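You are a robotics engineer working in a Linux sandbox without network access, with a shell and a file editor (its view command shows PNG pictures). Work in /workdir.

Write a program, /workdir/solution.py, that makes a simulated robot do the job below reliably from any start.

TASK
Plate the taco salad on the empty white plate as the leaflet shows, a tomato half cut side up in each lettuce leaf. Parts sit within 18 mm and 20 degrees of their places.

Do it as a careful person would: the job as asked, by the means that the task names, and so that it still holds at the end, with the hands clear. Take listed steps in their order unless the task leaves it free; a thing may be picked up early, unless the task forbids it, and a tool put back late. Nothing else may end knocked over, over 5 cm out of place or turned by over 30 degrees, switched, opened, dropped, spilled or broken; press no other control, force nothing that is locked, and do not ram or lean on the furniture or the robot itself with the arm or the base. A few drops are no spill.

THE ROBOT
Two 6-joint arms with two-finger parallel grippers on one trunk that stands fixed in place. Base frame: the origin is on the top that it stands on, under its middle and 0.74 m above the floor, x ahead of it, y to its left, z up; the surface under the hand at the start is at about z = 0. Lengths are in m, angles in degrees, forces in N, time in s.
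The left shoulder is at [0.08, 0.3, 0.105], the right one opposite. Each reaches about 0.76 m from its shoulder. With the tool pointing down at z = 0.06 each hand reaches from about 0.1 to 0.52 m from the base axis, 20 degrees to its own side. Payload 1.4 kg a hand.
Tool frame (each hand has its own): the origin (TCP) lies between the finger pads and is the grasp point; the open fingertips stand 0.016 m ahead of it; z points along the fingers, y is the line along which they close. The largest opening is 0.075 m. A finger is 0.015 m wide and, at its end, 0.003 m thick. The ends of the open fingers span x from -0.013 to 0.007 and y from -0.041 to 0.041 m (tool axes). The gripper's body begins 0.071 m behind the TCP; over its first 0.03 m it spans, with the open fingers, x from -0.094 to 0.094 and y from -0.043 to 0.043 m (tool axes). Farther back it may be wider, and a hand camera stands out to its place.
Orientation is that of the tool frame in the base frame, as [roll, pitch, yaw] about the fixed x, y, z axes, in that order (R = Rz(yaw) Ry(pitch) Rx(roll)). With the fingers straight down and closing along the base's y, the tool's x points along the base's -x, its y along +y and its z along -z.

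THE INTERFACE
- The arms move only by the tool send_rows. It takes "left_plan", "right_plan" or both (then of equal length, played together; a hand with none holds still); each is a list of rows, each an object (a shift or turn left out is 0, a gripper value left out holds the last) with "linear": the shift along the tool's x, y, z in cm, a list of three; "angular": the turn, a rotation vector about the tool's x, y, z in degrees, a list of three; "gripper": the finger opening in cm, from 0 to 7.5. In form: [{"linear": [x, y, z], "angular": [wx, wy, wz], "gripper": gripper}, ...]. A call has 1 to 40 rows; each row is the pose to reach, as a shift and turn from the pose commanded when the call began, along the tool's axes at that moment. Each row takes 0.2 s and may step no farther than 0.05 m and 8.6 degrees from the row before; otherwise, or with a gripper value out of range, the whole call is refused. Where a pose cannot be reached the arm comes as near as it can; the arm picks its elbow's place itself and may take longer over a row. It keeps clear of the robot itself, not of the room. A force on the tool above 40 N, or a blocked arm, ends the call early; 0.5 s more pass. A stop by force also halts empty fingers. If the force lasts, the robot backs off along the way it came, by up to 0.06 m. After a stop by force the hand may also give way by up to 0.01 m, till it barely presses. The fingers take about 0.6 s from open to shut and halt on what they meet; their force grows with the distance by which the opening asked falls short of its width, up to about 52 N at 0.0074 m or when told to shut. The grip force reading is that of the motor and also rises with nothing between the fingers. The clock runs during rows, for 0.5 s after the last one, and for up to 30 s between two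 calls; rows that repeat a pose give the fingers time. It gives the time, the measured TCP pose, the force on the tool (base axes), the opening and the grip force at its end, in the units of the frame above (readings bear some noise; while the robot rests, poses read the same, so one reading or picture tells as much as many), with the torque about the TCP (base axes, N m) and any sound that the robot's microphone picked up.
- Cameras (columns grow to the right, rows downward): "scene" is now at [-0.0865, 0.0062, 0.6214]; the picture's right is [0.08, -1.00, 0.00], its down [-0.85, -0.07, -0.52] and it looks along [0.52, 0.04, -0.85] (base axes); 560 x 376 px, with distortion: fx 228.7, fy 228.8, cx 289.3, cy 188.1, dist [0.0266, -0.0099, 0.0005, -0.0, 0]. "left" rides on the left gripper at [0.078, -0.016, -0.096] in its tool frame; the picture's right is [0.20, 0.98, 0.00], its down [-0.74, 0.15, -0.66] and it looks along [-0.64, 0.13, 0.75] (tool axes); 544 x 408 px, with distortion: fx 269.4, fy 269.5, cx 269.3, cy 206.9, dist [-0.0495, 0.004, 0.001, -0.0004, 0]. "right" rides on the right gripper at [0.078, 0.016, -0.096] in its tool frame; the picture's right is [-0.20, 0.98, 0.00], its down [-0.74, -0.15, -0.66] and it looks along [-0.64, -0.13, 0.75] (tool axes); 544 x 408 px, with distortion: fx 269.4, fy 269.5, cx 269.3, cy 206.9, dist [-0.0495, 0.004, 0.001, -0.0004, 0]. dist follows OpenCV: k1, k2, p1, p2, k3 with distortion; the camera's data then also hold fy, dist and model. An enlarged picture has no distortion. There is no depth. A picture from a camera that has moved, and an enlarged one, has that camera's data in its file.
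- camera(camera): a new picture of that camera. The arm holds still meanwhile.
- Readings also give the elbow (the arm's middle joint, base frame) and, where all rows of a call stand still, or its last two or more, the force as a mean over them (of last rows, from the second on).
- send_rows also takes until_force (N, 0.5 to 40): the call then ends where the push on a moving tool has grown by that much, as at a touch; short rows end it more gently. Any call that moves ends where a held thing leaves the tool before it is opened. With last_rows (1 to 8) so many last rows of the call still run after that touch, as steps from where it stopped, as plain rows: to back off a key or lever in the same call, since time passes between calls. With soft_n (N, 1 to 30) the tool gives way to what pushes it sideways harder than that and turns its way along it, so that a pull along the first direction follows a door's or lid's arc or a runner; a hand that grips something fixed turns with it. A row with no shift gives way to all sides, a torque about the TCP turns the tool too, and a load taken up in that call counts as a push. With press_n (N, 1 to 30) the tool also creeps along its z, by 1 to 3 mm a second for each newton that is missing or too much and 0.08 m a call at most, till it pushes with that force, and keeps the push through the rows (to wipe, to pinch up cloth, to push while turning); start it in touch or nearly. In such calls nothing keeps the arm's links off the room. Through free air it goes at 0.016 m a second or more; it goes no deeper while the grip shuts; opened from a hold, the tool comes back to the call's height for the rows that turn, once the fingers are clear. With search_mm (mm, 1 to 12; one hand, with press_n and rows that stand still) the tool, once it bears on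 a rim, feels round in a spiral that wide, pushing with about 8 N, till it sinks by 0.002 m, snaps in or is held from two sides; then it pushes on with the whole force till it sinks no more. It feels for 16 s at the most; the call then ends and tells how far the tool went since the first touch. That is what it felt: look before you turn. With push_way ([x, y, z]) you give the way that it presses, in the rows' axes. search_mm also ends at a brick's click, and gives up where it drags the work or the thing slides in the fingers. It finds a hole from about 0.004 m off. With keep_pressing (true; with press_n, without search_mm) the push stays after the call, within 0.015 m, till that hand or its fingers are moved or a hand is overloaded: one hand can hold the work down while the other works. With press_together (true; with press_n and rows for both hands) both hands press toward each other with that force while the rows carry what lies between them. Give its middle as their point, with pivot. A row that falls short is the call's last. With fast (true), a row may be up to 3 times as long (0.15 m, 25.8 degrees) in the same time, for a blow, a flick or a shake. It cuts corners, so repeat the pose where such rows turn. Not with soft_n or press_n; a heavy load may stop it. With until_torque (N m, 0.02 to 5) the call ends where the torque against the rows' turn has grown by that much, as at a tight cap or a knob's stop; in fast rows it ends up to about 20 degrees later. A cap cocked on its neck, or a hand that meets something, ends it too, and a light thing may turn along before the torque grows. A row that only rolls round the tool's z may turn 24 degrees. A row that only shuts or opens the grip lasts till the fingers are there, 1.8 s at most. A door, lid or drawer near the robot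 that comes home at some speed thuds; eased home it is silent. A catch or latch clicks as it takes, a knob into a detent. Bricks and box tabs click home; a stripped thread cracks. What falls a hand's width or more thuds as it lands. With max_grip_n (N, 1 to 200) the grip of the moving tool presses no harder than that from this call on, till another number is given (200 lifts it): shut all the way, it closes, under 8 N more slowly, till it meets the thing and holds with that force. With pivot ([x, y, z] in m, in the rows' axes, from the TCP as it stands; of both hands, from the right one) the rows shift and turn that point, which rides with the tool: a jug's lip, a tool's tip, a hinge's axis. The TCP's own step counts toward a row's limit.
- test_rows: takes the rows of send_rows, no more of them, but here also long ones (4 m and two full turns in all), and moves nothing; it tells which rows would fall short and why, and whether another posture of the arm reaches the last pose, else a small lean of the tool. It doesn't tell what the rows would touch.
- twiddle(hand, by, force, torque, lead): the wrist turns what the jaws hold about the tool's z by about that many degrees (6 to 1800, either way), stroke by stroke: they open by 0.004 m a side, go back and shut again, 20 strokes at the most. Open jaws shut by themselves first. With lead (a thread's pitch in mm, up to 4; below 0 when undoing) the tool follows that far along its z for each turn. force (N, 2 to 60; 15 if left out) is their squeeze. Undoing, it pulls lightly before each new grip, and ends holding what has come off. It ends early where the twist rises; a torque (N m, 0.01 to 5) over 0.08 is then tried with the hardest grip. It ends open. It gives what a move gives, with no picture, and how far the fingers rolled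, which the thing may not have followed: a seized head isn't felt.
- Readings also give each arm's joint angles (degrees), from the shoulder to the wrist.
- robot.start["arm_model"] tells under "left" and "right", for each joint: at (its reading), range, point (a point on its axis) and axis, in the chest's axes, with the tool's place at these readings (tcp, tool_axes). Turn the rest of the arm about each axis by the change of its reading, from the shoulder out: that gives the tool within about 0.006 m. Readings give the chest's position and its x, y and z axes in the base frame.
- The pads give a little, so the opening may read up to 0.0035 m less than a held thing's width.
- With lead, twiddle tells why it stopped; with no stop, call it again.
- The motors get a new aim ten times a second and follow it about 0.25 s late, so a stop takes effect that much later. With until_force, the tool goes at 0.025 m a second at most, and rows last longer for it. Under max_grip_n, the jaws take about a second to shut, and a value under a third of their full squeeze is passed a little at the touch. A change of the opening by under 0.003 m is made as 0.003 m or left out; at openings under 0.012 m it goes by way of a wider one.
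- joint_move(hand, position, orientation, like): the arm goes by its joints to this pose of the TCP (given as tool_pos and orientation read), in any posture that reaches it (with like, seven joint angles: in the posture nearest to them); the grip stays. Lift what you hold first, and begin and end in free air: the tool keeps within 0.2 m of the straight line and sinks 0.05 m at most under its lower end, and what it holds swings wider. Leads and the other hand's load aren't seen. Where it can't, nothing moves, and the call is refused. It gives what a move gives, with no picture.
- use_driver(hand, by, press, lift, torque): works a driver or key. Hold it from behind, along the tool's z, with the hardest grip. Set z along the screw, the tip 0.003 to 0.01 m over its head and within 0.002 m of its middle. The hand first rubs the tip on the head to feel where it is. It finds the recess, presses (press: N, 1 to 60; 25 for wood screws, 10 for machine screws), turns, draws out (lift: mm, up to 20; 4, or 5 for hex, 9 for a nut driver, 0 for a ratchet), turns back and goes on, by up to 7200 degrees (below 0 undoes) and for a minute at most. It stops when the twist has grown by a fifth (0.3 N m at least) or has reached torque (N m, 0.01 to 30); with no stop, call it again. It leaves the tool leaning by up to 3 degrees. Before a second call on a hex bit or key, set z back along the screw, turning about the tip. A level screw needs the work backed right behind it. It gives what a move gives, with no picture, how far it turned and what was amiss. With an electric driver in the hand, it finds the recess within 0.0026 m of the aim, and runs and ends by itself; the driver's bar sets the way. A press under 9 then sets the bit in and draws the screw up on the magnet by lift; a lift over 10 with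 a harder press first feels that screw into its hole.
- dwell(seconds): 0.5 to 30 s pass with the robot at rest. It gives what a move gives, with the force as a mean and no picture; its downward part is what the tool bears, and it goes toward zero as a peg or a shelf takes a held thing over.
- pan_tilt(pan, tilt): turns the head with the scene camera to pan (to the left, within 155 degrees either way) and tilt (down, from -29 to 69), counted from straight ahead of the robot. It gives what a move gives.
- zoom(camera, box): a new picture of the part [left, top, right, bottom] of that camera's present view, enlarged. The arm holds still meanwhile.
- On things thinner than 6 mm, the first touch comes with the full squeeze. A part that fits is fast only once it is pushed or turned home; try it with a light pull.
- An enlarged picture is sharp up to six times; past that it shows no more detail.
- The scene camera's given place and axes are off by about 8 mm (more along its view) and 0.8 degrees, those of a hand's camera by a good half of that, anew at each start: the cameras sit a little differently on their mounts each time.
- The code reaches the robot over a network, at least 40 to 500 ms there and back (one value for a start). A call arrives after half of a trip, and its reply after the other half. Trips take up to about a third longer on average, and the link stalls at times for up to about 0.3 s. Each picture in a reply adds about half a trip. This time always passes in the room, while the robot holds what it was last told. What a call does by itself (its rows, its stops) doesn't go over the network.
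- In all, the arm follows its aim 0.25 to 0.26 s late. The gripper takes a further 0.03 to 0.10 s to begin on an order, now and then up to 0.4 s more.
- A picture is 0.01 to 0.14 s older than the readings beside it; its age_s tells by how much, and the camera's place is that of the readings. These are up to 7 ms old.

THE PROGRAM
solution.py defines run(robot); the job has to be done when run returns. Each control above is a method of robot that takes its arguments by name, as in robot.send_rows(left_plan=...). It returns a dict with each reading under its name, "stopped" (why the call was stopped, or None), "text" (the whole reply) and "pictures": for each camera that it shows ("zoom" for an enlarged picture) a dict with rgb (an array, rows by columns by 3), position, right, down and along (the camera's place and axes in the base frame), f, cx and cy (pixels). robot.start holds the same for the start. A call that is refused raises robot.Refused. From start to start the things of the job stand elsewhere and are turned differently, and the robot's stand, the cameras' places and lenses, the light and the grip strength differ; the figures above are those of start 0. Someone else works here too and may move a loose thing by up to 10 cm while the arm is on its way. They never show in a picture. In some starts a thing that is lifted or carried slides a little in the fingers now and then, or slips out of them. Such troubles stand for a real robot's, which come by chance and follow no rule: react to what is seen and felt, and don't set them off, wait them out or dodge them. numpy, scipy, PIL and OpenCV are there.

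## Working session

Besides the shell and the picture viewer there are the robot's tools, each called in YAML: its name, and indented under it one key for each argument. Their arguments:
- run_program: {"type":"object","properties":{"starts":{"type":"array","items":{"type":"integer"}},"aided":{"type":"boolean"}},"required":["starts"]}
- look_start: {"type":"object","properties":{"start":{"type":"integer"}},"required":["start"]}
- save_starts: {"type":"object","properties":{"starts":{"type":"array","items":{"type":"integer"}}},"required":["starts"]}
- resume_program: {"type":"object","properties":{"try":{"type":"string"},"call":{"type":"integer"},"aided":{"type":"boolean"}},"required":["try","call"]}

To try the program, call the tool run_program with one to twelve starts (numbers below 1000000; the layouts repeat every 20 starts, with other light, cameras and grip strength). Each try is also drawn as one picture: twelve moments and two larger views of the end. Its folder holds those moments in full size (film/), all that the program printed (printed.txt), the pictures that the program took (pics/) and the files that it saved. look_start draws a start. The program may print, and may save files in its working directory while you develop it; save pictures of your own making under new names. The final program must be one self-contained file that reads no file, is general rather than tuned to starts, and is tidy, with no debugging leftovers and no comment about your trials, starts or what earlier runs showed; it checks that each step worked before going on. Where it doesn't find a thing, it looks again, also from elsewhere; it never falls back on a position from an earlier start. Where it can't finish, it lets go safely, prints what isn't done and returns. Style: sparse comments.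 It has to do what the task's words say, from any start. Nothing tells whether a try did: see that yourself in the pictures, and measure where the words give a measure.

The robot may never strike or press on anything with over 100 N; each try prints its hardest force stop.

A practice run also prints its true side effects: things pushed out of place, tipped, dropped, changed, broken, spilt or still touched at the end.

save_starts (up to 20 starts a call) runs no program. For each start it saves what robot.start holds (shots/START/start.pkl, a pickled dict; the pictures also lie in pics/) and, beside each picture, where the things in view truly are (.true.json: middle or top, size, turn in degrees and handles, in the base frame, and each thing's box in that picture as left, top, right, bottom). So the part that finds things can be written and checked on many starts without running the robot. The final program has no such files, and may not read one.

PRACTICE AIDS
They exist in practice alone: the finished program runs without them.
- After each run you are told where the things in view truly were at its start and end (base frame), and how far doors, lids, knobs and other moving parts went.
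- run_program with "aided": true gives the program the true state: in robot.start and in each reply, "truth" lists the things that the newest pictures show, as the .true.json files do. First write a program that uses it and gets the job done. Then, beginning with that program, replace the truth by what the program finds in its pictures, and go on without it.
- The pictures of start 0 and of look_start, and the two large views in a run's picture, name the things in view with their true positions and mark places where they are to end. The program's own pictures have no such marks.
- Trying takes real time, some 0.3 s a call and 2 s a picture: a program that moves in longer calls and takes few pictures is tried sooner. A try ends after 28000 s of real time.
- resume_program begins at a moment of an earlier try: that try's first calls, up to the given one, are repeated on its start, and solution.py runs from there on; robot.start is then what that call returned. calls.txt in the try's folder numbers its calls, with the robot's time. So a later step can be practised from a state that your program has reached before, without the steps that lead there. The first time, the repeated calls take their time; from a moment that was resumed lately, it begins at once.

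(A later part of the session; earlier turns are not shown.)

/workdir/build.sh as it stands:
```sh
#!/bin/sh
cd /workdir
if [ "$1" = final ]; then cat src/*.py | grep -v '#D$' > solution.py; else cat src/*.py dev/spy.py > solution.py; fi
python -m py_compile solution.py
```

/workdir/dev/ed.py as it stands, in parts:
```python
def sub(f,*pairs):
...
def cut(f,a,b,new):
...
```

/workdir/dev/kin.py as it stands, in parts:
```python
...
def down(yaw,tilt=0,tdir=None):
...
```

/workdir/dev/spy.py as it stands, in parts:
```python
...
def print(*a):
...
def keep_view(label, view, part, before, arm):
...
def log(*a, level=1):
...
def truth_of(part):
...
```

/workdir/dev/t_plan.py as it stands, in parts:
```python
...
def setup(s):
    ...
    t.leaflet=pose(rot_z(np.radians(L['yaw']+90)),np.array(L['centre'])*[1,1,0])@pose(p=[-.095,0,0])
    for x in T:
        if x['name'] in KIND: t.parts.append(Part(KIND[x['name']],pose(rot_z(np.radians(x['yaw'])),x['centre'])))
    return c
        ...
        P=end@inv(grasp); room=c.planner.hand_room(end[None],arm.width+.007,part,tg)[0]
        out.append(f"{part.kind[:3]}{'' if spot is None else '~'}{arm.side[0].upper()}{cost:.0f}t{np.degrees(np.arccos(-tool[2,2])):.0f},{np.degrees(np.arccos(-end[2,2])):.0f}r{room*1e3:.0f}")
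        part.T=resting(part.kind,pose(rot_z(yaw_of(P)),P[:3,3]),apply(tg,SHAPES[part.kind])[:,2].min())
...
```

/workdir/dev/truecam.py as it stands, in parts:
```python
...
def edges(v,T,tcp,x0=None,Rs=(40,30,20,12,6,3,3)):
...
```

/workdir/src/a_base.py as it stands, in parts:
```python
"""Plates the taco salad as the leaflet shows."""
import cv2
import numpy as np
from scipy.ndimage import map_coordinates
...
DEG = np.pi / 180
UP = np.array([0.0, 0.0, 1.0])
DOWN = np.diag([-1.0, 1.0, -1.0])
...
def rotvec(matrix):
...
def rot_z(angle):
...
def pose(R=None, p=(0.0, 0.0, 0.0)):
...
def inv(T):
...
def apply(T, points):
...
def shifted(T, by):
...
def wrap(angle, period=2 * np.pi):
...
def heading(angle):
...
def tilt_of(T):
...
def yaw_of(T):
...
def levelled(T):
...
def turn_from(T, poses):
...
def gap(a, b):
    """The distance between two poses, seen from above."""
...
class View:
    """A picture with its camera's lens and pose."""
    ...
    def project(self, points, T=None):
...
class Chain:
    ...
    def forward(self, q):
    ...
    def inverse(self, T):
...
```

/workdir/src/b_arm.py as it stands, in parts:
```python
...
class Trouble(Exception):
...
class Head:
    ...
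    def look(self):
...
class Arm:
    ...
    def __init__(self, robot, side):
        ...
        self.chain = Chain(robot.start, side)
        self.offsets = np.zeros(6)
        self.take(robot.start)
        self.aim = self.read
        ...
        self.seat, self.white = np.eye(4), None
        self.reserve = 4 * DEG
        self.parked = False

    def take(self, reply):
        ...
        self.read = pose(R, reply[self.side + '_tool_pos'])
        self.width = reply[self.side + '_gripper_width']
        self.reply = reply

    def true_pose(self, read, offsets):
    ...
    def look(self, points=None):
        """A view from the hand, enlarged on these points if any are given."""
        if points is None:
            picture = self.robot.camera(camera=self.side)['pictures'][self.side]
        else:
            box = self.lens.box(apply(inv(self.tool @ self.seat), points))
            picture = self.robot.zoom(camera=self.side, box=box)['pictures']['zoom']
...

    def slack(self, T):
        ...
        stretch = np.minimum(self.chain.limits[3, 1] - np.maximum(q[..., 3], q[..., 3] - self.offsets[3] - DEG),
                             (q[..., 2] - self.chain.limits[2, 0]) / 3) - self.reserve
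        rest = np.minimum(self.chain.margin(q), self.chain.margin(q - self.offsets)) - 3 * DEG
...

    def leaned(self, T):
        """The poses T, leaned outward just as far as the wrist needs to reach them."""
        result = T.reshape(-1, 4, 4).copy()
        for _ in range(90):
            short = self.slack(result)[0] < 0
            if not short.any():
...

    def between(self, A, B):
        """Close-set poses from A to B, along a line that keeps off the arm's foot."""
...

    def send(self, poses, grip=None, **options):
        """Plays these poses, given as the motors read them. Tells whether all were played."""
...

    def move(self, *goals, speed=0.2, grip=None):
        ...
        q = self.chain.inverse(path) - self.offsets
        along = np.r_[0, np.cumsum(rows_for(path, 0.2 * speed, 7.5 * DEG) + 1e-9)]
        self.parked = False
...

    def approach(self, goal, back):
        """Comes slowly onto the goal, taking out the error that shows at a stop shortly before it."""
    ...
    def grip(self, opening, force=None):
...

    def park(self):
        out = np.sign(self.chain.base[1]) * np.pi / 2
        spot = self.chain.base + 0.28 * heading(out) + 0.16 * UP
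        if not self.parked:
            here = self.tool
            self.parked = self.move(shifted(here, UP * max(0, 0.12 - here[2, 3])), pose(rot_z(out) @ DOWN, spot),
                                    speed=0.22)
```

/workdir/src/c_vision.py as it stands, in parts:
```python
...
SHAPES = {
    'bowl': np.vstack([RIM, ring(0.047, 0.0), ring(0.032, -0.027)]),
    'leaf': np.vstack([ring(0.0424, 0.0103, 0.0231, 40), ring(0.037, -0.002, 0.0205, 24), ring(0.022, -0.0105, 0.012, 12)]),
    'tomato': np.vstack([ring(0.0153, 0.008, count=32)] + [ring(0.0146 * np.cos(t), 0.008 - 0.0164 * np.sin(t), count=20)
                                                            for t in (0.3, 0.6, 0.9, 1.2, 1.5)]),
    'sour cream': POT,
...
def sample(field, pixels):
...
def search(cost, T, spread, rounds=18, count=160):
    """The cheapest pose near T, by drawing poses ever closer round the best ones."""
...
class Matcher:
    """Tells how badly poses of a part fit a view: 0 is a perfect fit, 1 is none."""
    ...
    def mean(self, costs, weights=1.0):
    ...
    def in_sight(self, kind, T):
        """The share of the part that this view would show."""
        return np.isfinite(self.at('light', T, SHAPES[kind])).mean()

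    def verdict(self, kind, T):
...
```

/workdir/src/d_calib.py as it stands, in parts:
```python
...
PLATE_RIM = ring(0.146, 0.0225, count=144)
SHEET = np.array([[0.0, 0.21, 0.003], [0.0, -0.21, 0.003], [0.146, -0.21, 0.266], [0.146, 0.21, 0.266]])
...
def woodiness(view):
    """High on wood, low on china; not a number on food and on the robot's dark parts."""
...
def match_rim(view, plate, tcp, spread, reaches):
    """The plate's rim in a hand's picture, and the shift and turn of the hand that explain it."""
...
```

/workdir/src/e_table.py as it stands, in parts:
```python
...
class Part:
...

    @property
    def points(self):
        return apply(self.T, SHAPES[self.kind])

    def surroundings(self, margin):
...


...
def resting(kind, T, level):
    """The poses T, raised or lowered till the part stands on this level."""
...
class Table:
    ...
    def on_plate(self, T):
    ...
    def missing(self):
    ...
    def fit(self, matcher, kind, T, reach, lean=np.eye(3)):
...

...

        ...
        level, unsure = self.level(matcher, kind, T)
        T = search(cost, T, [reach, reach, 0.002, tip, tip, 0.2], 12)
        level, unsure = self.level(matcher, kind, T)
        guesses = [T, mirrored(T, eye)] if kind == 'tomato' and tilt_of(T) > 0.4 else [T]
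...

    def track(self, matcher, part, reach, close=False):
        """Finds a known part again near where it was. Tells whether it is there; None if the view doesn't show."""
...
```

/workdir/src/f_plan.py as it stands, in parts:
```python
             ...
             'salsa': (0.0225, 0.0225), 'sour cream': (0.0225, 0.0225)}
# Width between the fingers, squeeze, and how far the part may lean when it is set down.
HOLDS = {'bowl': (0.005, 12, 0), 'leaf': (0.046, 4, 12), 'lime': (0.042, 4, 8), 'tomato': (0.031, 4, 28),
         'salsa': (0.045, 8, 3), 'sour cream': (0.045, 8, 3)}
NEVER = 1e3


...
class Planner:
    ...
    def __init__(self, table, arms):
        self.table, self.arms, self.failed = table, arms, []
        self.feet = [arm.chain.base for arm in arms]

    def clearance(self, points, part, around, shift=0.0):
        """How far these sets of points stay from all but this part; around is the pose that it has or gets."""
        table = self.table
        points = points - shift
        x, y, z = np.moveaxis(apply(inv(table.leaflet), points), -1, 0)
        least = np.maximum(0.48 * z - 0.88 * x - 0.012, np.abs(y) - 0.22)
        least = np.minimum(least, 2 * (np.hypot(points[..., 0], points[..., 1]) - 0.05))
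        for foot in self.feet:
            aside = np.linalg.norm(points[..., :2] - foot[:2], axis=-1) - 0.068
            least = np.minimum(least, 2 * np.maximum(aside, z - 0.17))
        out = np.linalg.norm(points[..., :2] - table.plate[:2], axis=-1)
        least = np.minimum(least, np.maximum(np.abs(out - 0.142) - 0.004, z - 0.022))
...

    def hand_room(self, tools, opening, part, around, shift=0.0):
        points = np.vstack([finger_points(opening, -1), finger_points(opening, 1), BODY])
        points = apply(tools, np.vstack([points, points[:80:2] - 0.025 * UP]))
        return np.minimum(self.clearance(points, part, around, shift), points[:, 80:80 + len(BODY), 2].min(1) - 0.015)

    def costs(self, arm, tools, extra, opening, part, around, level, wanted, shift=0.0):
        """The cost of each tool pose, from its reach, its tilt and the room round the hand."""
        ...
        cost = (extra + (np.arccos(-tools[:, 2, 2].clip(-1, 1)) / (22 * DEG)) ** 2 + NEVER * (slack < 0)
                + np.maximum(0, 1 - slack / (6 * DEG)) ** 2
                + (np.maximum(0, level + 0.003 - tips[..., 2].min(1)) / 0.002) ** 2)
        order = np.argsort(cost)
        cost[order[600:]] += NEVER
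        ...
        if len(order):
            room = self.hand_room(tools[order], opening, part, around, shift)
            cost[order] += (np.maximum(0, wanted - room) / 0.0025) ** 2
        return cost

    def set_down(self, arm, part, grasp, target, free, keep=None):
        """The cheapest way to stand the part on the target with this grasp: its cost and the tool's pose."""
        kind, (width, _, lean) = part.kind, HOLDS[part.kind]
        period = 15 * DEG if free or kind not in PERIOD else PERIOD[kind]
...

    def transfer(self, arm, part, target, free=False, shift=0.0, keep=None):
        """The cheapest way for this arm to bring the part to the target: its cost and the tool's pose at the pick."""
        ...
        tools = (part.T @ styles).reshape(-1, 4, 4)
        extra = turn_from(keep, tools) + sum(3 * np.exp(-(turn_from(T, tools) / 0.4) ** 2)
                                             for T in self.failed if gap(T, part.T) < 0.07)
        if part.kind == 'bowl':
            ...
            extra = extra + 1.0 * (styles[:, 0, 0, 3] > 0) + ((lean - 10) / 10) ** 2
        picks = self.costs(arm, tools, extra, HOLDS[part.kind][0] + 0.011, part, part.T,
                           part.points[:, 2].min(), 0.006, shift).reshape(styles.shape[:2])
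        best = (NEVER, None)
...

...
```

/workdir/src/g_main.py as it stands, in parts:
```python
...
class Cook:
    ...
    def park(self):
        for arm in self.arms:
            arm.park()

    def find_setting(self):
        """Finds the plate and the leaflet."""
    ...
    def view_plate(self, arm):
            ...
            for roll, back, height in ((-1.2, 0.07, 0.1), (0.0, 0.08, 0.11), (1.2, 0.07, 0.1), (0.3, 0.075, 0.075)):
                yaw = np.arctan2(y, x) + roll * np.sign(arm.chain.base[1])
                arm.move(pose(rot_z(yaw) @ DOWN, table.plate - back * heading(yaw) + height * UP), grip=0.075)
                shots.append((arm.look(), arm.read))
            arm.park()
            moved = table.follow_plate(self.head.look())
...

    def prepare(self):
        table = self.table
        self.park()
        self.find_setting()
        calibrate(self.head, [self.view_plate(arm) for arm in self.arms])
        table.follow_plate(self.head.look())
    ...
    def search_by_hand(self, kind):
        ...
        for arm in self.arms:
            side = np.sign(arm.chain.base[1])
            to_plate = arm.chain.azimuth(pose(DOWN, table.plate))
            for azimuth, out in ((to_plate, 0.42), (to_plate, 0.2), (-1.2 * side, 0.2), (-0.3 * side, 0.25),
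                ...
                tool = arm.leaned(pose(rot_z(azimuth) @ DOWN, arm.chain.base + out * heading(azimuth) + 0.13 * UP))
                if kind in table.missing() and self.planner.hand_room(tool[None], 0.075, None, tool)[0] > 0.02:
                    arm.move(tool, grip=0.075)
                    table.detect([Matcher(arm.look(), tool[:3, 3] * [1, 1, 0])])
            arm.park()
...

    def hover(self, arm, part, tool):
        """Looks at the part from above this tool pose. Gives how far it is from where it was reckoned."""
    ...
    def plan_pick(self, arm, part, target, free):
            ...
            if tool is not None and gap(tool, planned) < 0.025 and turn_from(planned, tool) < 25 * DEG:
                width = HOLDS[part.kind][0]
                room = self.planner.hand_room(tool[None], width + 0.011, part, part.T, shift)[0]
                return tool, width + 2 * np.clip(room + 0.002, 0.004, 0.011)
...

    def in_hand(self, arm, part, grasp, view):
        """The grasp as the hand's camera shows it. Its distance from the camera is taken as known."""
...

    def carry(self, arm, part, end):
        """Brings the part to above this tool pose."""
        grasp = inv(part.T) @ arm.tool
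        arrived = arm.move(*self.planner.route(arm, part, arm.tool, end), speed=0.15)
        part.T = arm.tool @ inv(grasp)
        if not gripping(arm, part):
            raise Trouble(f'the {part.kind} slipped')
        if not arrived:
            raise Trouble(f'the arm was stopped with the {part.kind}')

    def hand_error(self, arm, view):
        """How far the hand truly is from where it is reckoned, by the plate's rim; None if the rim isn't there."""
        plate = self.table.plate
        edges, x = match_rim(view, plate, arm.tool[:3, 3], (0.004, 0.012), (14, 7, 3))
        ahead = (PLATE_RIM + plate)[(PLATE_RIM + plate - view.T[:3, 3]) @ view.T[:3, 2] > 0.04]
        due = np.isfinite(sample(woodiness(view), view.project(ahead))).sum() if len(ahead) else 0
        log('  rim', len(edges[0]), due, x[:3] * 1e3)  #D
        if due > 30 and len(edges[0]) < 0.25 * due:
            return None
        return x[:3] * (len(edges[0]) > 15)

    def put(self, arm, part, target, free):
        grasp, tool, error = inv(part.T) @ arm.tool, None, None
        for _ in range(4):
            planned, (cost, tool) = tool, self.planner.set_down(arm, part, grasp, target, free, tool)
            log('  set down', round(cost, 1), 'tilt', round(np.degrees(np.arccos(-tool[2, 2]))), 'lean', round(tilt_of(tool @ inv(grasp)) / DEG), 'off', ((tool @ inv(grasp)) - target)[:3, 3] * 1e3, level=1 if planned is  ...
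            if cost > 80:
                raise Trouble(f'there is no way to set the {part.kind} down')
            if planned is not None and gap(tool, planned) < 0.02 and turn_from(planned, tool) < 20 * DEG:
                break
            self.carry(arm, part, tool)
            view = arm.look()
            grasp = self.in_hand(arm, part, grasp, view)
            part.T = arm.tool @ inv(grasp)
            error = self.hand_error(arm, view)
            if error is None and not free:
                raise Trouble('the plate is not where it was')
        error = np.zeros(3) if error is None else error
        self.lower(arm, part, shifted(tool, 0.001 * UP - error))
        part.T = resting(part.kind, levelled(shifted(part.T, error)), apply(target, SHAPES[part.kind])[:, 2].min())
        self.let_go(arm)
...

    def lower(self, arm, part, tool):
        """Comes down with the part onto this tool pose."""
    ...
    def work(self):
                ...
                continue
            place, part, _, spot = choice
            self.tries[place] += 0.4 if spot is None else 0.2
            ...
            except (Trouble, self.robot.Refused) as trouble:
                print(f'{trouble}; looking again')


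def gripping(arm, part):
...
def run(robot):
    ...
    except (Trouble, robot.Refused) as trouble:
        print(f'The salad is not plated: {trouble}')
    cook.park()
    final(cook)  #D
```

```bash
cd /workdir/dev && python - <<'E'
from ed import *
# ---- arm
sub('src/b_arm.py',
"""        self.offsets = np.zeros(6)
        self.take(robot.start)""","""        self.outward = np.sign(self.chain.base[1])
        self.offsets, self.errors = np.zeros(6), []
        self.take(robot.start)""",
"""        self.reserve = 4 * DEG
        self.parked = False
""","""        self.reserve = 4 * DEG
        self.parked = False
""",
"""        self.width = reply[self.side + '_gripper_width']
        self.reply = reply
""","""        self.width, self.squeeze = reply[self.side + '_gripper_width'], reply[self.side + '_grasp_force']
        self.reply = reply  #D
""",
"""    @property
    def tool(self):
        return self.true_pose(self.read, self.offsets)
""","""    def error_at(self, T):
        \"\"\"What the calibration is off by here, going by the errors seen nearby.\"\"\"
        return sum((np.multiply.outer(np.exp(-((T[..., :2, 3] - spot) ** 2).sum(-1) / 0.2 ** 2), error)
                    for spot, error in self.errors), np.zeros(3))

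    def correct(self, error):
        \"\"\"Notes that the hand is this far from where it was reckoned.\"\"\"
        self.errors.append((self.true_pose(self.read, self.offsets)[:2, 3], error))

    def reckon(self, read):
        T = self.true_pose(read, self.offsets)
        return shifted(T, self.error_at(T))

    @property
    def tool(self):
        return self.reckon(self.read)
""",
"""            picture = self.robot.camera(camera=self.side)['pictures'][self.side]
""","""            picture = self.robot.camera(camera=self.side)['pictures'][self.side]
            self.read = View(picture).given @ inv(self.mount)
""",
"""        \"\"\"How far the wrist and the elbow, and how far all joints, stay from their limits.\"\"\"""",
"""        \"\"\"How far the wrist and the elbow, and how far all joints, stay from their limits. A straight arm sways.\"\"\"""",
"(q[..., 2] - self.chain.limits[2, 0]) / 3) - self.reserve","(q[..., 2] - 20 * DEG) / 3) - self.reserve",
"range(90):\n            short","range(110):\n            short")
cut('src/b_arm.py',"    def send(self, poses","        along = np.r_",'''    def rows(self, poses):
        return [{'linear': (T[:3, 3] * 100).tolist(), 'angular': np.degrees(rotvec(T[:3, :3])).tolist()}
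                for T in inv(self.aim) @ np.array(poses)]

    def send(self, poses, grip=None, **options):
        """Plays these poses, given as the motors read them. Tells whether all were played."""
        for first in range(0, len(poses), 40):
            rows = self.rows(poses[first:first + 40])
            if grip is not None:
                rows = [dict(row, gripper=float(np.clip(grip * 100, 0, 7.5))) for row in rows]
            reply = self.robot.send_rows(**{self.side + '_plan': rows}, **options)
            self.take(reply)
            if reply['stopped'] or 'out of reach' in reply['text']:
                self.aim = self.read
                return False
            self.aim = poses[first + len(rows) - 1]
        return True

    def trace(self, goals):
        """Close-set poses through these goals, and the joints' readings at them."""
        starts = (self.reckon(self.aim), *goals)
        path = self.leaned(np.concatenate([self.between(A, B) for A, B in zip(starts, goals)]))
        error = self.error_at(shifted(path, -self.error_at(path)))
        return path, self.chain.inverse(shifted(path, -error)) - self.offsets

    def reaches(self, *goals):
        """Whether the arm gets through these poses without meeting the robot."""
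        q = self.trace(goals)[1]
        rows = self.rows([self.chain.forward(row) for row in q[np.linspace(0, len(q) - 1, 36).astype(int)]])
        return 'would meet' not in self.robot.test_rows(**{self.side + '_plan': rows})['text']

    def move(self, *goals, speed=0.2, grip=None):
        """Goes through these poses with a soft start and stop. Tells whether it got there."""
        path, q = self.trace(goals)
''')
cut('src/b_arm.py',"    def park(self)",None,'''    def shut(self, force, most):
        """Shuts the fingers with this force, and anew if they come to press with more than the most allowed."""
        for _ in range(3):
            self.grip(0.0, force)
            if self.squeeze < most or self.width < 0.002:
                return True
            log('  too hard', self.squeeze, self.width)  #D
            self.grip(self.width + 0.008)
        return False

    def folded(self, azimuth, radius=0.17):
        """A pose over the table with the hand turned sideways, so that it stands out least."""
        return pose(rot_z(azimuth - self.outward * np.pi / 2) @ DOWN,
                    self.chain.base + radius * heading(azimuth) + 0.15 * UP)
''')
# ---- planner
sub('src/f_plan.py',
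"""# Width between the fingers, squeeze, and how far the part may lean when it is set down.
HOLDS = {'bowl': (0.005, 12, 0), 'leaf': (0.046, 4, 12), 'lime': (0.042, 4, 8), 'tomato': (0.031, 4, 28),
         'salsa': (0.045, 8, 3), 'sour cream': (0.045, 8, 3)}
NEVER = 1e3
""","""WIDTH = {'bowl': 0.005, 'leaf': 0.046, 'lime': 0.042, 'tomato': 0.031, 'salsa': 0.045, 'sour cream': 0.045}
# The squeeze that is asked for and the most that may stay, in N.
SQUEEZE = {'bowl': (12, 60), 'leaf': (2.5, 7.5), 'lime': (3, 9), 'tomato': (2.5, 7.5),
           'salsa': (7, 25), 'sour cream': (7, 25)}
# How far a part may lean when it is set down, in degrees.
LEAN = {'bowl': 0, 'leaf': 12, 'lime': 8, 'tomato': 28, 'salsa': 3, 'sour cream': 3}
HAND_BALLS = np.array([[0, 0, 0, 0.025], [-0.004, 0, -0.06, 0.068], [0.071, 0, -0.1, 0.036], [-0.045, 0, -0.092, 0.081]])
NEVER = 1e3
""",
"""        self.table, self.arms, self.failed = table, arms, []
        self.feet = [arm.chain.base for arm in arms]

    def clearance(self, points, part, around, shift=0.0):""","""        self.table, self.arms = table, arms
        self.failed = []

    def avoid(self, arm, tool, cost):
        self.failed.append((arm, tool, cost))

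    def body_room(self, tools):
        \"\"\"Roughly how far the hand stays from the head's post and the arms' feet.\"\"\"
        balls, rooms = apply(tools, HAND_BALLS[:, :3]), []
        for start, way, radius in [(np.zeros(3), np.array([-0.16, 0, 0.6]), 0.03),
                                   *((arm.chain.base, 0.098 * UP, 0.062) for arm in self.arms)]:
            share = np.clip((balls - start) @ way / (way @ way), 0, 1)
            rooms.append(np.linalg.norm(balls - start - share[..., None] * way, axis=-1) - radius - HAND_BALLS[:, 3])
        return np.min(rooms, (0, -1))

    def wall_room(self, tools):
        \"\"\"How far the hand stays from the wall behind the leaflet.\"\"\"
        ahead = apply(inv(self.table.leaflet) @ tools, np.array([[-0.048, 0, -0.16], [0.0, 0, -0.06]]))[..., 0]
        return SHEET[2, 0] - 0.115 - ahead.max(-1)

    def way(self, arm, goal):
        \"\"\"Poses that lead high over the table to this one, with the arm drawn in if the wall may be near.\"\"\"
        stops = [shifted(T, UP * max(0, 0.125 - T[2, 3])) for T in (arm.tool, goal)]
        if self.table.leaflet is None or self.wall_room(arm.between(*stops)).min() < 0.01:
            stops[1:1] = [arm.folded(np.arctan2(*(T[:3, 3] - arm.chain.base)[1::-1])) for T in stops]
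        return [*stops, goal]

    def clearance(self, points, part, around):""",
"        points = points - shift\n","",
"""        least = np.minimum(least, 2 * (np.hypot(points[..., 0], points[..., 1]) - 0.05))
        for foot in self.feet:
            aside = np.linalg.norm(points[..., :2] - foot[:2], axis=-1) - 0.068
            least = np.minimum(least, 2 * np.maximum(aside, z - 0.17))
""","",
"def hand_room(self, tools, opening, part, around, shift=0.0)","def hand_room(self, tools, opening, part, around)",
"self.clearance(points, part, around, shift)","self.clearance(points, part, around)",
"level, wanted, shift=0.0):","level, wanted):",
"""                + np.maximum(0, 1 - slack / (6 * DEG)) ** 2
""","""                + np.maximum(0, 1 - slack / (6 * DEG)) ** 2
                + (np.maximum(0, 0.012 - np.minimum(self.body_room(tools), self.wall_room(tools))) / 0.007) ** 2
""",
"opening, part, around, shift)\n            cost","opening, part, around)\n            cost",
"kind, (width, _, lean) = part.kind, HOLDS[part.kind]","kind, width, lean = part.kind, WIDTH[part.kind], LEAN[part.kind]",
"free=False, shift=0.0, keep=None","free=False, keep=None",
"""sum(3 * np.exp(-(turn_from(T, tools) / 0.4) ** 2)
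                                             for T in self.failed if gap(T, part.T) < 0.07)""",
"""sum(cost * np.exp(-(turn_from(T, tools) / 0.35) ** 2)
                                             for which, T, cost in self.failed if which is arm and gap(T, part.T) < 0.07)""",
"HOLDS[part.kind][0] + 0.011","WIDTH[part.kind] + 0.011",
"0.006, shift).reshape","0.006).reshape")
# ---- table
sub('src/c_vision.py',"SHAPES[kind])).mean()\n","SHAPES[kind])).mean(-1)\n")
sub('src/e_table.py',
"""        T = search(cost, T, [reach, reach, 0.002, tip, tip, 0.2], 12)
""","""        if reach > 0.008:
            grid = shifted(T, np.mgrid[-7:8, -7:8, :1].reshape(3, -1).T * reach / 3)
            T = grid[(cost(grid) - 0.4 * matcher.in_sight(kind, grid)).argmin()]
        T = search(cost, T, [0.005, 0.005, 0.002, tip, tip, 0.2], 12)
""")
# ---- main
sub('src/g_main.py',
"""    def park(self):
        for arm in self.arms:
            arm.park()
""","""    def park(self):
        \"\"\"Swings the arms aside, out of the head's sight and out of each other's way.\"\"\"
        for arm in self.arms:
            for _ in range(3):
                if not arm.parked:
                    arm.parked = arm.move(*self.planner.way(arm, arm.folded(arm.outward * 110 * DEG, 0.28)), grip=0.075)
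                if not arm.parked:
                    front = arm.folded(-arm.outward * 0.7, 0.25)
                    arm.move(shifted(arm.tool, 0.3 * (front - arm.tool)[:3, 3] * [1, 1, 0]), speed=0.08)
            if not arm.parked:
                raise Trouble(f'the {arm.side} arm is blocked')
""",
"""                yaw = np.arctan2(y, x) + roll * np.sign(arm.chain.base[1])
                arm.move(pose(rot_z(yaw) @ DOWN, table.plate - back * heading(yaw) + height * UP), grip=0.075)
                shots.append((arm.look(), arm.read))
            arm.park()""","""                yaw = np.arctan2(y, x) + roll * arm.outward
                tool = pose(rot_z(yaw) @ DOWN, table.plate - back * heading(yaw) + height * UP)
                arm.move(*(self.planner.way(arm, tool) if arm.parked else [tool]))
                shots.append((arm.look(), arm.read))
            self.park()""",
"""            side = np.sign(arm.chain.base[1])
            to_plate""","""            side = arm.outward
            to_plate""",
"""                if kind in table.missing() and self.planner.hand_room(tool[None], 0.075, None, tool)[0] > 0.02:
                    arm.move(tool, grip=0.075)
""","""                room = min(planner.hand_room(tool[None], 0.075, None, tool)[0], planner.wall_room(tool))
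                if kind in table.missing() and room > 0.02:
                    arm.move(*planner.way(arm, tool))
""",
"""        table = self.table
        for arm in self.arms:
            side =""","""        table, planner = self.table, self.planner
        for arm in self.arms:
            side =""",
"            arm.park()\n\n    def target","            self.park()\n\n    def target")
cut('src/g_main.py',"    def hover(self","    def in_hand",'''    def grasp_in_reach(self, arm, part, target, free, keep):
        """The cheapest tool pose on the part at which the arm stays clear of the robot."""
        for _ in range(12):
            cost, tool = self.planner.transfer(arm, part, target, free, keep)
            if cost > 80:
                break
            if self.planner.body_room(tool) > 0.04 or arm.reaches(*self.way_above(arm, tool), tool):
                return tool
            log('  refused', round(cost, 1), round(self.planner.body_room(tool) * 1e3))  #D
            self.planner.avoid(arm, tool, 100)
        raise Trouble(f'no grasp on the {part.kind} is in reach')

    def way_above(self, arm, tool):
        above = shifted(tool, 0.06 * UP)
        if arm.parked:
            return self.planner.way(arm, above)
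        return [shifted(arm.tool, 0.02 * UP), shifted(above, 0.02 * UP), above]

    def hover(self, arm, part, tool):
        """Looks at the part from above this tool pose, and corrects the hand's reckoning by it."""
        if not arm.move(*self.way_above(arm, tool)):
            self.planner.avoid(arm, tool, 20)
            raise Trouble(f'the hand did not get above the {part.kind}')
        before = part.T
        matcher = Matcher(arm.look(part.surroundings(0.04)), part.T[:3, 3])
        seen = self.table.track(matcher, part, 0.012, close=True)
        log('  hover', part.kind, seen, part.verdict, 'shift', (part.T - before)[:3, 3] * 1e3, 'z', round(part.points[:, 2].min() * 1e3, 1), 'tilt', round(tilt_of(part.T) / DEG), truth_of(part))  #D
        keep_view('hover', matcher.view, part, before, arm)  #D
        if seen is False or seen is None and not self.table.on_plate(part.T):
            self.planner.avoid(arm, tool, 3)
            raise Trouble(f'the {part.kind} is not where it was')
        error = (before - part.T)[:3, 3] * [1, 1, 0]
        arm.correct(error)
        part.T = shifted(part.T, error)

    def plan_pick(self, arm, part, target, free):
        """The tool's pose and opening for the grasp, checked by the hand's camera."""
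        tool = self.grasp_in_reach(arm, part, target, free, None)
        for _ in range(3):
            self.hover(arm, part, tool)
            planned, tool = tool, self.grasp_in_reach(arm, part, target, free, tool)
            if gap(tool, arm.tool) < 0.035 and turn_from(planned, tool) < 25 * DEG:
                width = WIDTH[part.kind]
                room = self.planner.hand_room(tool[None], width + 0.011, part, part.T)[0]
                return tool, width + 2 * np.clip(room + 0.002, 0.004, 0.011)
        raise Trouble(f'the {part.kind} does not show clearly')

    def pick(self, arm, part, tool, opening):
        arm.move(shifted(tool, -0.04 * tool[:3, 2]), grip=opening, speed=0.1)
        held = arm.approach(tool, -0.02 * tool[:3, 2]) and arm.shut(*SQUEEZE[part.kind])
        log('  shut', held, arm.width, arm.squeeze, 'tilt', round(np.degrees(np.arccos(-tool[2, 2]))), 'opening', round(opening * 1e3), 'elbow', round(arm.chain.inverse(tool)[2] / DEG))  #D
        if not (held and gripping(arm, part)):
            self.planner.avoid(arm, tool, 3)
            raise Trouble(f'the fingers missed the {part.kind}')

''')
cut('src/g_main.py',"    def carry(self","    def lower(",'''    def carry(self, arm, part, end):
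        """Brings the part to above this tool pose."""
        grasp = inv(part.T) @ arm.tool
        for speed in (0.15, 0.06):
            arrived = arm.move(*self.planner.route(arm, part, arm.tool, end), speed=speed)
            part.T = arm.tool @ inv(grasp)
            if not gripping(arm, part):
                raise Trouble(f'the {part.kind} slipped')
            if arrived:
                return
        raise Trouble(f'the arm was stopped with the {part.kind}')

    def align(self, arm, view):
        """Corrects the hand's reckoning and its view by the plate's rim. Tells whether the rim is where it should be."""
        plate = self.table.plate
        ahead = (PLATE_RIM + plate)[(PLATE_RIM + plate - view.T[:3, 3]) @ view.T[:3, 2] > 0.04]
        due = np.isfinite(sample(woodiness(view), view.project(ahead))).sum() if len(ahead) else 0
        fits = [match_rim(view, plate, arm.tool[:3, 3], *settings)
                for settings in (((0.004, 0.012), (14, 7, 3)), ((0.008, 0.015), (30, 14, 7, 3)))]
        counts = [len(edges[0]) for edges, _ in fits]
        best = int(counts[1] > 1.2 * counts[0])
        error = fits[best][1][:3]
        log('  rim', counts, due, error * 1e3)  #D
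        if counts[best] > max(18, 0.35 * due) and np.linalg.norm(error) < 0.03:
            arm.correct(error)
            view.T = shifted(view.T, error)
            return True
        return due < 30

    def put(self, arm, part, target, free):
        grasp, tool = inv(part.T) @ arm.tool, None
        for _ in range(4):
            planned, (cost, tool) = tool, self.planner.set_down(arm, part, grasp, target, free, tool)
            log('  set down', round(cost, 1), 'tilt', round(np.degrees(np.arccos(-tool[2, 2]))), 'lean', round(tilt_of(tool @ inv(grasp)) / DEG), 'off', ((tool @ inv(grasp)) - target)[:3, 3] * 1e3, 'elbow', round(arm.chain.inverse(tool)[2] / DEG), level=1 if planned is not None else 2)  #D
            if cost > 80:
                raise Trouble(f'there is no way to set the {part.kind} down')
            if planned is not None and gap(tool, arm.tool) < 0.025 and turn_from(planned, tool) < 20 * DEG:
                break
            self.carry(arm, part, tool)
            view = arm.look()
            grasp = self.in_hand(arm, part, grasp, view)
            found = self.align(arm, view)
            part.T = arm.tool @ inv(grasp)
            if not found and not free:
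                raise Trouble('the plate is not where it was')
        self.lower(arm, part, shifted(tool, 0.001 * UP))
        part.T = resting(part.kind, levelled(part.T), apply(target, SHAPES[part.kind])[:, 2].min())
        self.let_go(arm)
        arm.move(shifted(arm.tool, 0.025 * UP), grip=0.075)
        view = arm.look()
        if self.align(arm, view):
            self.table.track(Matcher(view, part.T[:3, 3]), part, 0.005, close=True)
        log('  put', part.verdict, (part.T - target)[:3, 3] * 1e3, 'yaw', round(wrap(yaw_of(part.T) - yaw_of(target), np.pi) / DEG), 'tilt', round(tilt_of(part.T) / DEG), truth_of(part))  #D
        keep_view('put', view, part, target, arm)  #D

''')
sub('src/g_main.py',
"    width = HOLDS[part.kind][0]\n","    width = WIDTH[part.kind]\n",
"""            place, part, _, spot = choice""","""            place, part, arm, spot = choice""",
"""                print(f'{trouble}; looking again')
""","""                print(f'{trouble}; looking again')
                arm.errors.clear()
""",
"""        print(f'The salad is not plated: {trouble}')
    cook.park()
""","""        print(f'The salad is not plated: {trouble}')
    with contextlib.suppress(Trouble, robot.Refused):
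        cook.park()
""")
sub('src/a_base.py','import cv2\n','import contextlib\n\nimport cv2\n')
sub('dev/t_plan.py',"HOLDS[part.kind][0]","WIDTH[part.kind]","    for x in T:\n","    t.facing=np.radians(-45 if s==14 else 0)\n    for x in T:\n",
 "r{room*1e3:.0f}\")","r{room*1e3:.0f}\"+(f'B{b*1e3:.0f}' if (b:=c.planner.body_room(tool))<.02 else ''))")
E
cd .. && ./build.sh && cd dev && (timeout 280 python t_plan.py 14,0,1,2,3,4,5,6,7,8 > /tmp/p1 2>&1 & timeout 280 python t_plan.py 9,10,11,12,13,15,16,17,18,19 > /tmp/p2 2>&1; wait; cat /tmp/p1 /tmp/p2)
```

```text
/workdir/dev/t_plan.py:27: RuntimeWarning: invalid value encountered in arccos
  out.append(f"{part.kind[:3]}{'' if spot is None else '~'}{arm.side[0].upper()}{cost:.0f}t{np.degrees(np.arccos(-tool[2,2])):.0f},{np.degrees(np.arccos(-end[2,2])):.0f}r{room*1e3:.0f}"+(f'B{b*1e3:.0f}' if (b:=c.planner.body_room(tool))<.02 else ''))
14 5 bowL4t20,20r56 leaR1t8,8r4 leaL2t13,13r3 leaR4t13,18r3 tomL0t0,0r5B16 tomL0t10,10r5B13 tomL6t40,27r5B16 salL0t0,0r6 souL0t0,0r6 limL0t0,0r6 limL1t10,10r6B9
0 4 bowL1t10,10r61 leaR1t8,8r4 leaR3t13,18r3 leaR4t10,22r5 tomR0t0,0r5 tomR0t10,10r5 tomR1t10,14r5 salL0t0,0r6 souL2t20,20r13B12 limR0t0,0r6 lim~R1t0,0r19 limL0t0,0r6
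1 3 bowL0t10,10r61 leaR1t8,8r4 leaL3t21,18r4 leaR4t20,21r3 tomR0t0,0r5 tomR1t0,14r5 tomR1t0,14r4 salL0t0,nanr6B17 souL0t0,0r18 limR0t0,0r6 lim~R1t0,0r33 limL0t0,0r6
2 4 bowL2t14,14r59 leaR1t8,8r4 leaR2t13,18r4 leaR4t10,22r5 tomR0t0,0r5 tomR0t10,10r5 tomR1t10,10r5 souL0t0,0r23 salL0t0,0r6 limR0t0,0r6 lim~R2t20,20r5B13 limL1t5,2r7
3 4 bowL1t14,14r65 leaR1t8,8r4 leaL2t13,9r4 leaL4t20,18r3 tomR0t0,0r5 tomR4t10,23r2 tomL6t40,27r5 salL0t0,0r6 souL0t0,nanr6 limL0t0,0r6 limR5t20,24r4
4 4 bowL2t10,10r61 leaR1t8,8r4 leaL1t8,8r4 lea~R0t0,0r38 leaL1t8,8r4 tomR0t0,0r5 tomR4t10,23r2 tom~R0t0,0r33 tomL0t0,0r5 salL0t11,11r5B11 souL0t0,0r18 limR4t20,22r3 lim~R1t0,0r45 limL0t0,0r6
5 4 bowL0t10,10r61 leaL1t8,8r4 leaR4t21,27r4 lea~R0t0,0r21 leaL1t8,8r4 tomR0t0,0r5 tomR2t0,14r4 tomR3t10,24r2 salL0t0,0r6 souL0t0,0r6B12 limR0t10,10r6 limR3t10,12r4B10
6 5 bowL0t10,10r61 leaL1t8,8r4 leaL1t8,8r4 leaL1t8,8r4 tomR0t0,0r5 tomL5t40,26r5 tom~R0t0,0r55 tomL0t0,0r5 salL0t0,0r6B10 souL0t0,0r18 limL5t11,3r2B20 lim~R0t0,0r52 limL0t10,10r6
7 3 bowL0t10,10r61 leaR1t8,8r4 leaL2t13,13r3 lea~R0t10,10r14 leaL1t8,8r4 tomR0t0,0r5 tomR2t0,14r4 tomR2t20,20r5 souL0t0,0r23 salL2t11,11r6B5 limR1t10,10r6 lim~R1t0,0r11 limL0t0,0r6
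8 4 bowL0t10,10r61 leaR1t8,8r4 leaL2t10,12r3 leaL4t20,18r3 tomR0t0,0r5 tomR4t10,23r2 tom~R0t0,0r41 tomL0t0,0r5 salL0t0,0r6 none limR4t20,22r3 lim~R1t0,0r45 limL0t0,0r6
/workdir/dev/t_plan.py:27: RuntimeWarning: invalid value encountered in arccos
  out.append(f"{part.kind[:3]}{'' if spot is None else '~'}{arm.side[0].upper()}{cost:.0f}t{np.degrees(np.arccos(-tool[2,2])):.0f},{np.degrees(np.arccos(-end[2,2])):.0f}r{room*1e3:.0f}"+(f'B{b*1e3:.0f}' if (b:=c.planner.body_room(tool))<.02 else ''))
9 4 bowL0t10,10r61 leaR1t8,8r4 leaL1t8,8r4 lea~R0t0,0r28 leaL1t8,8r4 tomR0t0,0r5 tomR4t10,23r2 tom~R0t0,0r26 tomL0t0,0r5 salL0t0,0r6B14 none limR5t20,24r4 lim~R1t0,0r34 limL0t0,0r6
10 4 bowL1t14,14r65 leaR1t8,8r4 leaL2t10,12r3 leaL4t20,18r3 tomR0t0,0r5 tomR4t10,23r2 tom~R0t0,0r33 tomL0t0,0r5 salL0t0,0r6 souL0t0,0r8B17 limL0t10,10r6 limR4t20,22r3
11 3 bowL0t10,10r61 leaR1t8,8r4 leaL2t13,13r3 leaR3t13,17r3 tomR0t0,0r5 tomR0t0,0r5 tomR0t10,10r5 salL0t0,0r8B11 souL0t0,0r18 limR0t0,0r6 lim~R1t0,0r11 limL0t0,0r6
12 3 bowL1t14,14r65 leaR1t8,8r4 leaR3t13,18r4 leaL3t21,18r4 tomR0t0,0r5 tomR1t10,10r5 tomR1t10,14r5 souL0t0,0r23 salL0t0,0r6 limR0t0,0r6 lim~R1t0,0r22 limL0t0,0r6
13 4 bowL0t10,10r61 leaL1t8,8r4 leaL1t8,8r4 lea~R0t0,0r21 leaL1t8,8r4 tomR0t0,0r5 tomR4t10,23r2 tom~R0t0,0r16 tomL0t0,0r5 salL0t0,0r6 souL0t0,0r18 limL5t11,3r2 lim~R0t0,0r13B17 limL0t10,10r6
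15 4 bowL0t10,10r61 leaR1t8,8r4 leaL1t8,8r4 lea~R0t0,0r38 leaL1t8,8r4 tomR0t0,0r5 tomR4t10,23r2 tom~R0t0,0r40 tomL0t0,0r5 salL0t0,0r6 none limR4t20,22r3 lim~R1t0,0r45 limL0t0,0r6
16 3 bowL0t10,10r61 leaR1t8,8r4 leaR2t13,18r4 leaR4t10,22r5 tomR0t0,nanr5 tomR0t10,10r5 tomR1t10,14r5 salL0t4,4r6B9 souL0t0,0r6B20 limR0t0,0r6 lim~R4t20,16r12B5 limR1t10,10r6
17 4 bowL0t10,10r61 leaR1t8,8r4 leaL1t8,8r4 leaL5t31,26r4 tomR0t0,0r5 tomR4t10,23r2 tomR5t30,30r4 souL0t0,0r6 salL4t30,30r4B10 limR4t20,22r3 lim~R1t0,0r34 limL0t0,0r6
18 3 bowL0t10,10r61 leaR1t8,8r4 leaL1t8,8r4 lea~R0t0,0r13 leaL1t8,8r4 tomR0t0,0r5 tomR2t0,14r4 tomR4t10,24r2 souL0t0,0r23 none limR2t10,15r7 lim~R1t0,0r5 limL0t0,0r6
19 3 bowL0t10,10r61 leaR1t8,8r4 leaR2t8,10r4 leaR2t13,17r3B10 tomR0t0,0r5 tomR0t0,0r5 tomR0t10,10r5 souL0t0,0r23 salL0t0,0r8 limR0t0,0r6 lim~R1t10,10r22 limL0t0,0r6B18
```

```bash
cd /workdir && sed -i 's/round(np.degrees(np.arccos(-tool\[2, 2\])))/slant(tool)/' src/g_main.py && cat >> dev/spy.py <<'E'


def slant(tool):
    return round(np.degrees(np.arccos(min(1, -tool[2, 2]))))
E
./build.sh
```

```text
(no output)
```

run_program:
  starts: [14,7,6]
  aided: true

```text
start 14: the program ran to its end; ended at 651 s after 320 calls; force stops 0; side effects: none; picture: runs/044_start14/film.png
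truly, at the start (base frame, m): serving plate middle [0.39, 0.113, 0.012], turned -138.0 degrees; filled tortilla bowl middle [0.66, 0.354, 0.034], turned -158.0 degrees; salsa pot middle [0.406, 0.377, 0.015], turned 48.0 degrees; sour cream pot middle [0.537, 0.289, 0.022], turned -126.0 degrees; lettuce leaf middle [0.169, 0.037, 0.018], turned 164.0 degrees; vine tomato half middle [0.044, -0.144, 0.01], turned -50.0 degrees; lettuce leaf middle [0.194, -0.087, 0.018], turned 135.0 degrees; vine tomato half middle [0.201, -0.277, 0.01], turned -179.0 degrees; lettuce leaf middle [0.296, -0.136, 0.018], turned -23.0 degrees; vine tomato half middle [0.17, -0.134, 0.015], turned -135.0 degrees; lime wedge middle [0.11, -0.117, 0.019], turned -135.0 degrees; lime wedge middle [0.072, -0.078, 0.019], turned -129.0 degrees; prep board middle [0.606, 0.291, 0.004], turned -142.0 degrees; prep board middle [0.18, -0.103, 0.004], turned -135.0 degrees; plating leaflet middle [0.584, -0.093, 0.133], turned -135.0 degrees; checked tea towel middle [0.78, 0.472, 0.024], its own corners [[0.769, 0.411, 0.001], [0.706, 0.57, 0.001], [0.679, 0.478, 0.001], [0.956, 0.386, 0.001]], 17% lying open
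truly, at the end (base frame, m): serving plate middle [0.39, 0.113, 0.012], turned -138.0 degrees; filled tortilla bowl middle [0.385, 0.112, 0.033], turned -136.0 degrees; salsa pot middle [0.357, 0.2, 0.021], turned 14.0 degrees; sour cream pot middle [0.304, 0.146, 0.021], turned -154.0 degrees; lettuce leaf middle [0.454, 0.042, 0.017], turned 39.0 degrees; vine tomato half middle [0.455, 0.04, 0.017], turned 11.0 degrees; lettuce leaf middle [0.475, 0.151, 0.017], turned 116.0 degrees; vine tomato half middle [0.476, 0.151, 0.017], turned 89.0 degrees; lettuce leaf middle [0.353, 0.024, 0.017], turned -26.0 degrees; vine tomato half middle [0.353, 0.027, 0.018], turned 102.0 degrees; lime wedge middle [0.305, 0.082, 0.018], turned 113.0 degrees; lime wedge middle [0.421, 0.2, 0.018], turned -21.0 degrees
the hand did not get above the tomato; looking again
the hand did not get above the tomato; looking again
The taco salad is plated.
FINAL tries {('tomato', 0): 1.8} cpu 41
SCORE bow5/-1 lea7/-6 lea3/3 lea5/-3 tom9 tom3 tom3t7 sou1 sal2 lim1/-1 lim1/3

start 7: the program ran to its end; ended at 976 s after 441 calls; force stops 2, the hardest at 40 N; side effects: none; picture: runs/044_start7/film.png
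truly, at the start (base frame, m): serving plate middle [0.341, 0.055, 0.012], turned -85.0 degrees; filled tortilla bowl middle [0.444, 0.404, 0.034], turned 55.0 degrees; salsa pot middle [0.171, 0.352, 0.015], turned -179.0 degrees; sour cream pot middle [0.246, 0.298, 0.022], turned 31.0 degrees; lettuce leaf middle [0.201, -0.167, 0.014], turned 138.0 degrees; vine tomato half middle [0.488, -0.364, 0.008], turned 77.0 degrees; lettuce leaf middle [0.312, -0.183, 0.018], turned 140.0 degrees; vine tomato half middle [0.378, -0.326, 0.015], turned 93.0 degrees; lettuce leaf middle [0.474, -0.245, 0.018], turned -156.0 degrees; vine tomato half middle [0.367, -0.273, 0.015], turned -90.0 degrees; lime wedge middle [0.313, -0.303, 0.019], turned -90.0 degrees; lime wedge middle [0.258, -0.303, 0.019], turned -84.0 degrees; prep board middle [0.36, 0.329, 0.004], turned -91.0 degrees; prep board middle [0.351, -0.243, 0.004], turned -90.0 degrees; checked tea towel middle [0.367, 0.585, 0.024], its own corners [[0.404, 0.534, 0.001], [0.246, 0.602, 0.001], [0.293, 0.518, 0.001], [0.553, 0.649, 0.001]], 17% lying open; plating leaflet middle [0.627, 0.04, 0.133], turned -93.0 degrees
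truly, at the end (base frame, m): serving plate middle [0.35, 0.056, 0.012], turned -83.0 degrees; filled tortilla bowl middle [0.344, 0.06, 0.033], turned -86.0 degrees; salsa pot middle [0.27, 0.092, 0.021], turned 19.0 degrees; sour cream pot middle [0.27, 0.021, 0.021], turned 162.0 degrees; lettuce leaf middle [0.442, 0.06, 0.017], turned 77.0 degrees; vine tomato half middle [0.392, 0.149, 0.018], turned 154.0 degrees; lettuce leaf middle [0.39, -0.022, 0.017], turned 27.0 degrees; vine tomato half middle [0.445, 0.066, 0.017], turned 18.0 degrees; lettuce leaf middle [0.388, 0.148, 0.017], turned -18.0 degrees; vine tomato half middle [0.396, -0.021, 0.017], turned -48.0 degrees; lime wedge middle [0.317, 0.135, 0.018], turned 26.0 degrees; lime wedge middle [0.317, -0.023, 0.018], turned 149.0 degrees; checked tea towel middle [0.367, 0.585, 0.024], its own corners [[0.404, 0.534, 0.001], [0.246, 0.602, 0.001], [0.293, 0.518, 0.001], [0.553, 0.649, 0.001]], 17% lying open
the plate is not where it was; looking again
  STOP 108 stopped in row 2 (right hand): the force on the tool passed its limit at 40 N (the readings are from after the stop); the commanded pose is now the measured one
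the leaf did not come down; looking again
  STOP 135 stopped in row 4 (right hand): the force on the tool passed its limit at 40 N (the readings are from after the stop); the commanded pose is now the measured one
the plate is not where it was; looking again
the tomato did not come down; looking again
the tomato did not come down; looking again
the plate is not where it was; looking again
The taco salad is plated.
FINAL tries {('leaf', 0): 3.4, ('tomato', 0): 3.0, ('tomato', 68): 2.0, ('lime', 115): 2.0} cpu 53
SCORE bow7/4 lea4/-13 lea9/4 lea9/5 tom11 tom12t7 tom14 sou4 sal3 lim6/1 lim6/-6

start 6: the program ran to its end; ended at 626 s after 421 calls; force stops 0; side effects: none; picture: runs/044_start6/film.png
truly, at the start (base frame, m): serving plate middle [0.36, 0.15, 0.012], turned -90.0 degrees; filled tortilla bowl middle [0.431, 0.492, 0.034], turned 15.0 degrees; salsa pot middle [0.187, 0.357, 0.015], turned -104.0 degrees; sour cream pot middle [0.165, 0.431, 0.015], turned -22.0 degrees; lettuce leaf middle [0.225, -0.055, 0.018], turned 177.0 degrees; vine tomato half middle [0.358, -0.248, 0.015], turned 103.0 degrees; lettuce leaf middle [0.27, -0.129, 0.018], turned -17.0 degrees; vine tomato half middle [0.477, -0.241, 0.015], turned 153.0 degrees; lettuce leaf middle [0.438, -0.052, 0.018], turned -150.0 degrees; vine tomato half middle [0.459, -0.169, 0.015], turned -116.0 degrees; lime wedge middle [0.311, -0.205, 0.019], turned -90.0 degrees; lime wedge middle [0.256, -0.205, 0.019], turned -84.0 degrees; prep board middle [0.372, 0.444, 0.004], turned -86.0 degrees; prep board middle [0.35, -0.145, 0.004], turned -90.0 degrees; plating leaflet middle [0.623, 0.144, 0.133], turned -90.0 degrees; checked tea towel middle [0.367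, 0.685, 0.024], its own corners [[0.404, 0.634, 0.001], [0.246, 0.702, 0.001], [0.293, 0.618, 0.001], [0.553, 0.749, 0.001]], 17% lying open
truly, at the end (base frame, m): serving plate middle [0.36, 0.15, 0.012], turned -90.0 degrees; filled tortilla bowl middle [0.362, 0.148, 0.033], turned -90.0 degrees; salsa pot middle [0.273, 0.185, 0.021], turned 143.0 degrees; sour cream pot middle [0.278, 0.109, 0.021], turned -93.0 degrees; lettuce leaf middle [0.454, 0.158, 0.017], turned 93.0 degrees; vine tomato half middle [0.454, 0.16, 0.017], turned -163.0 degrees; lettuce leaf middle [0.392, 0.241, 0.017], turned -22.0 degrees; vine tomato half middle [0.391, 0.245, 0.017], turned 1.0 degrees; lettuce leaf middle [0.403, 0.062, 0.017], turned -150.0 degrees; vine tomato half middle [0.401, 0.059, 0.017], turned 101.0 degrees; lime wedge middle [0.317, 0.233, 0.018], turned 19.0 degrees; lime wedge middle [0.324, 0.067, 0.018], turned 154.0 degrees; checked tea towel middle [0.367, 0.685, 0.024], its own corners [[0.404, 0.634, 0.001], [0.246, 0.702, 0.001], [0.293, 0.618, 0.001], [0.553, 0.749, 0.001]], 17% lying open
the fingers missed the tomato; looking again
the fingers missed the tomato; looking again
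the tomato is not where it was; looking again
The taco salad is plated.
FINAL tries {('tomato', 0): 1.6, ('tomato', -68): 3.0} cpu 52
SCORE bow3/0 lea9/3 lea7/0 lea10/8 tom10 tom11 tom10 sou4 sal4 lim5/-6 lim3/-1
```

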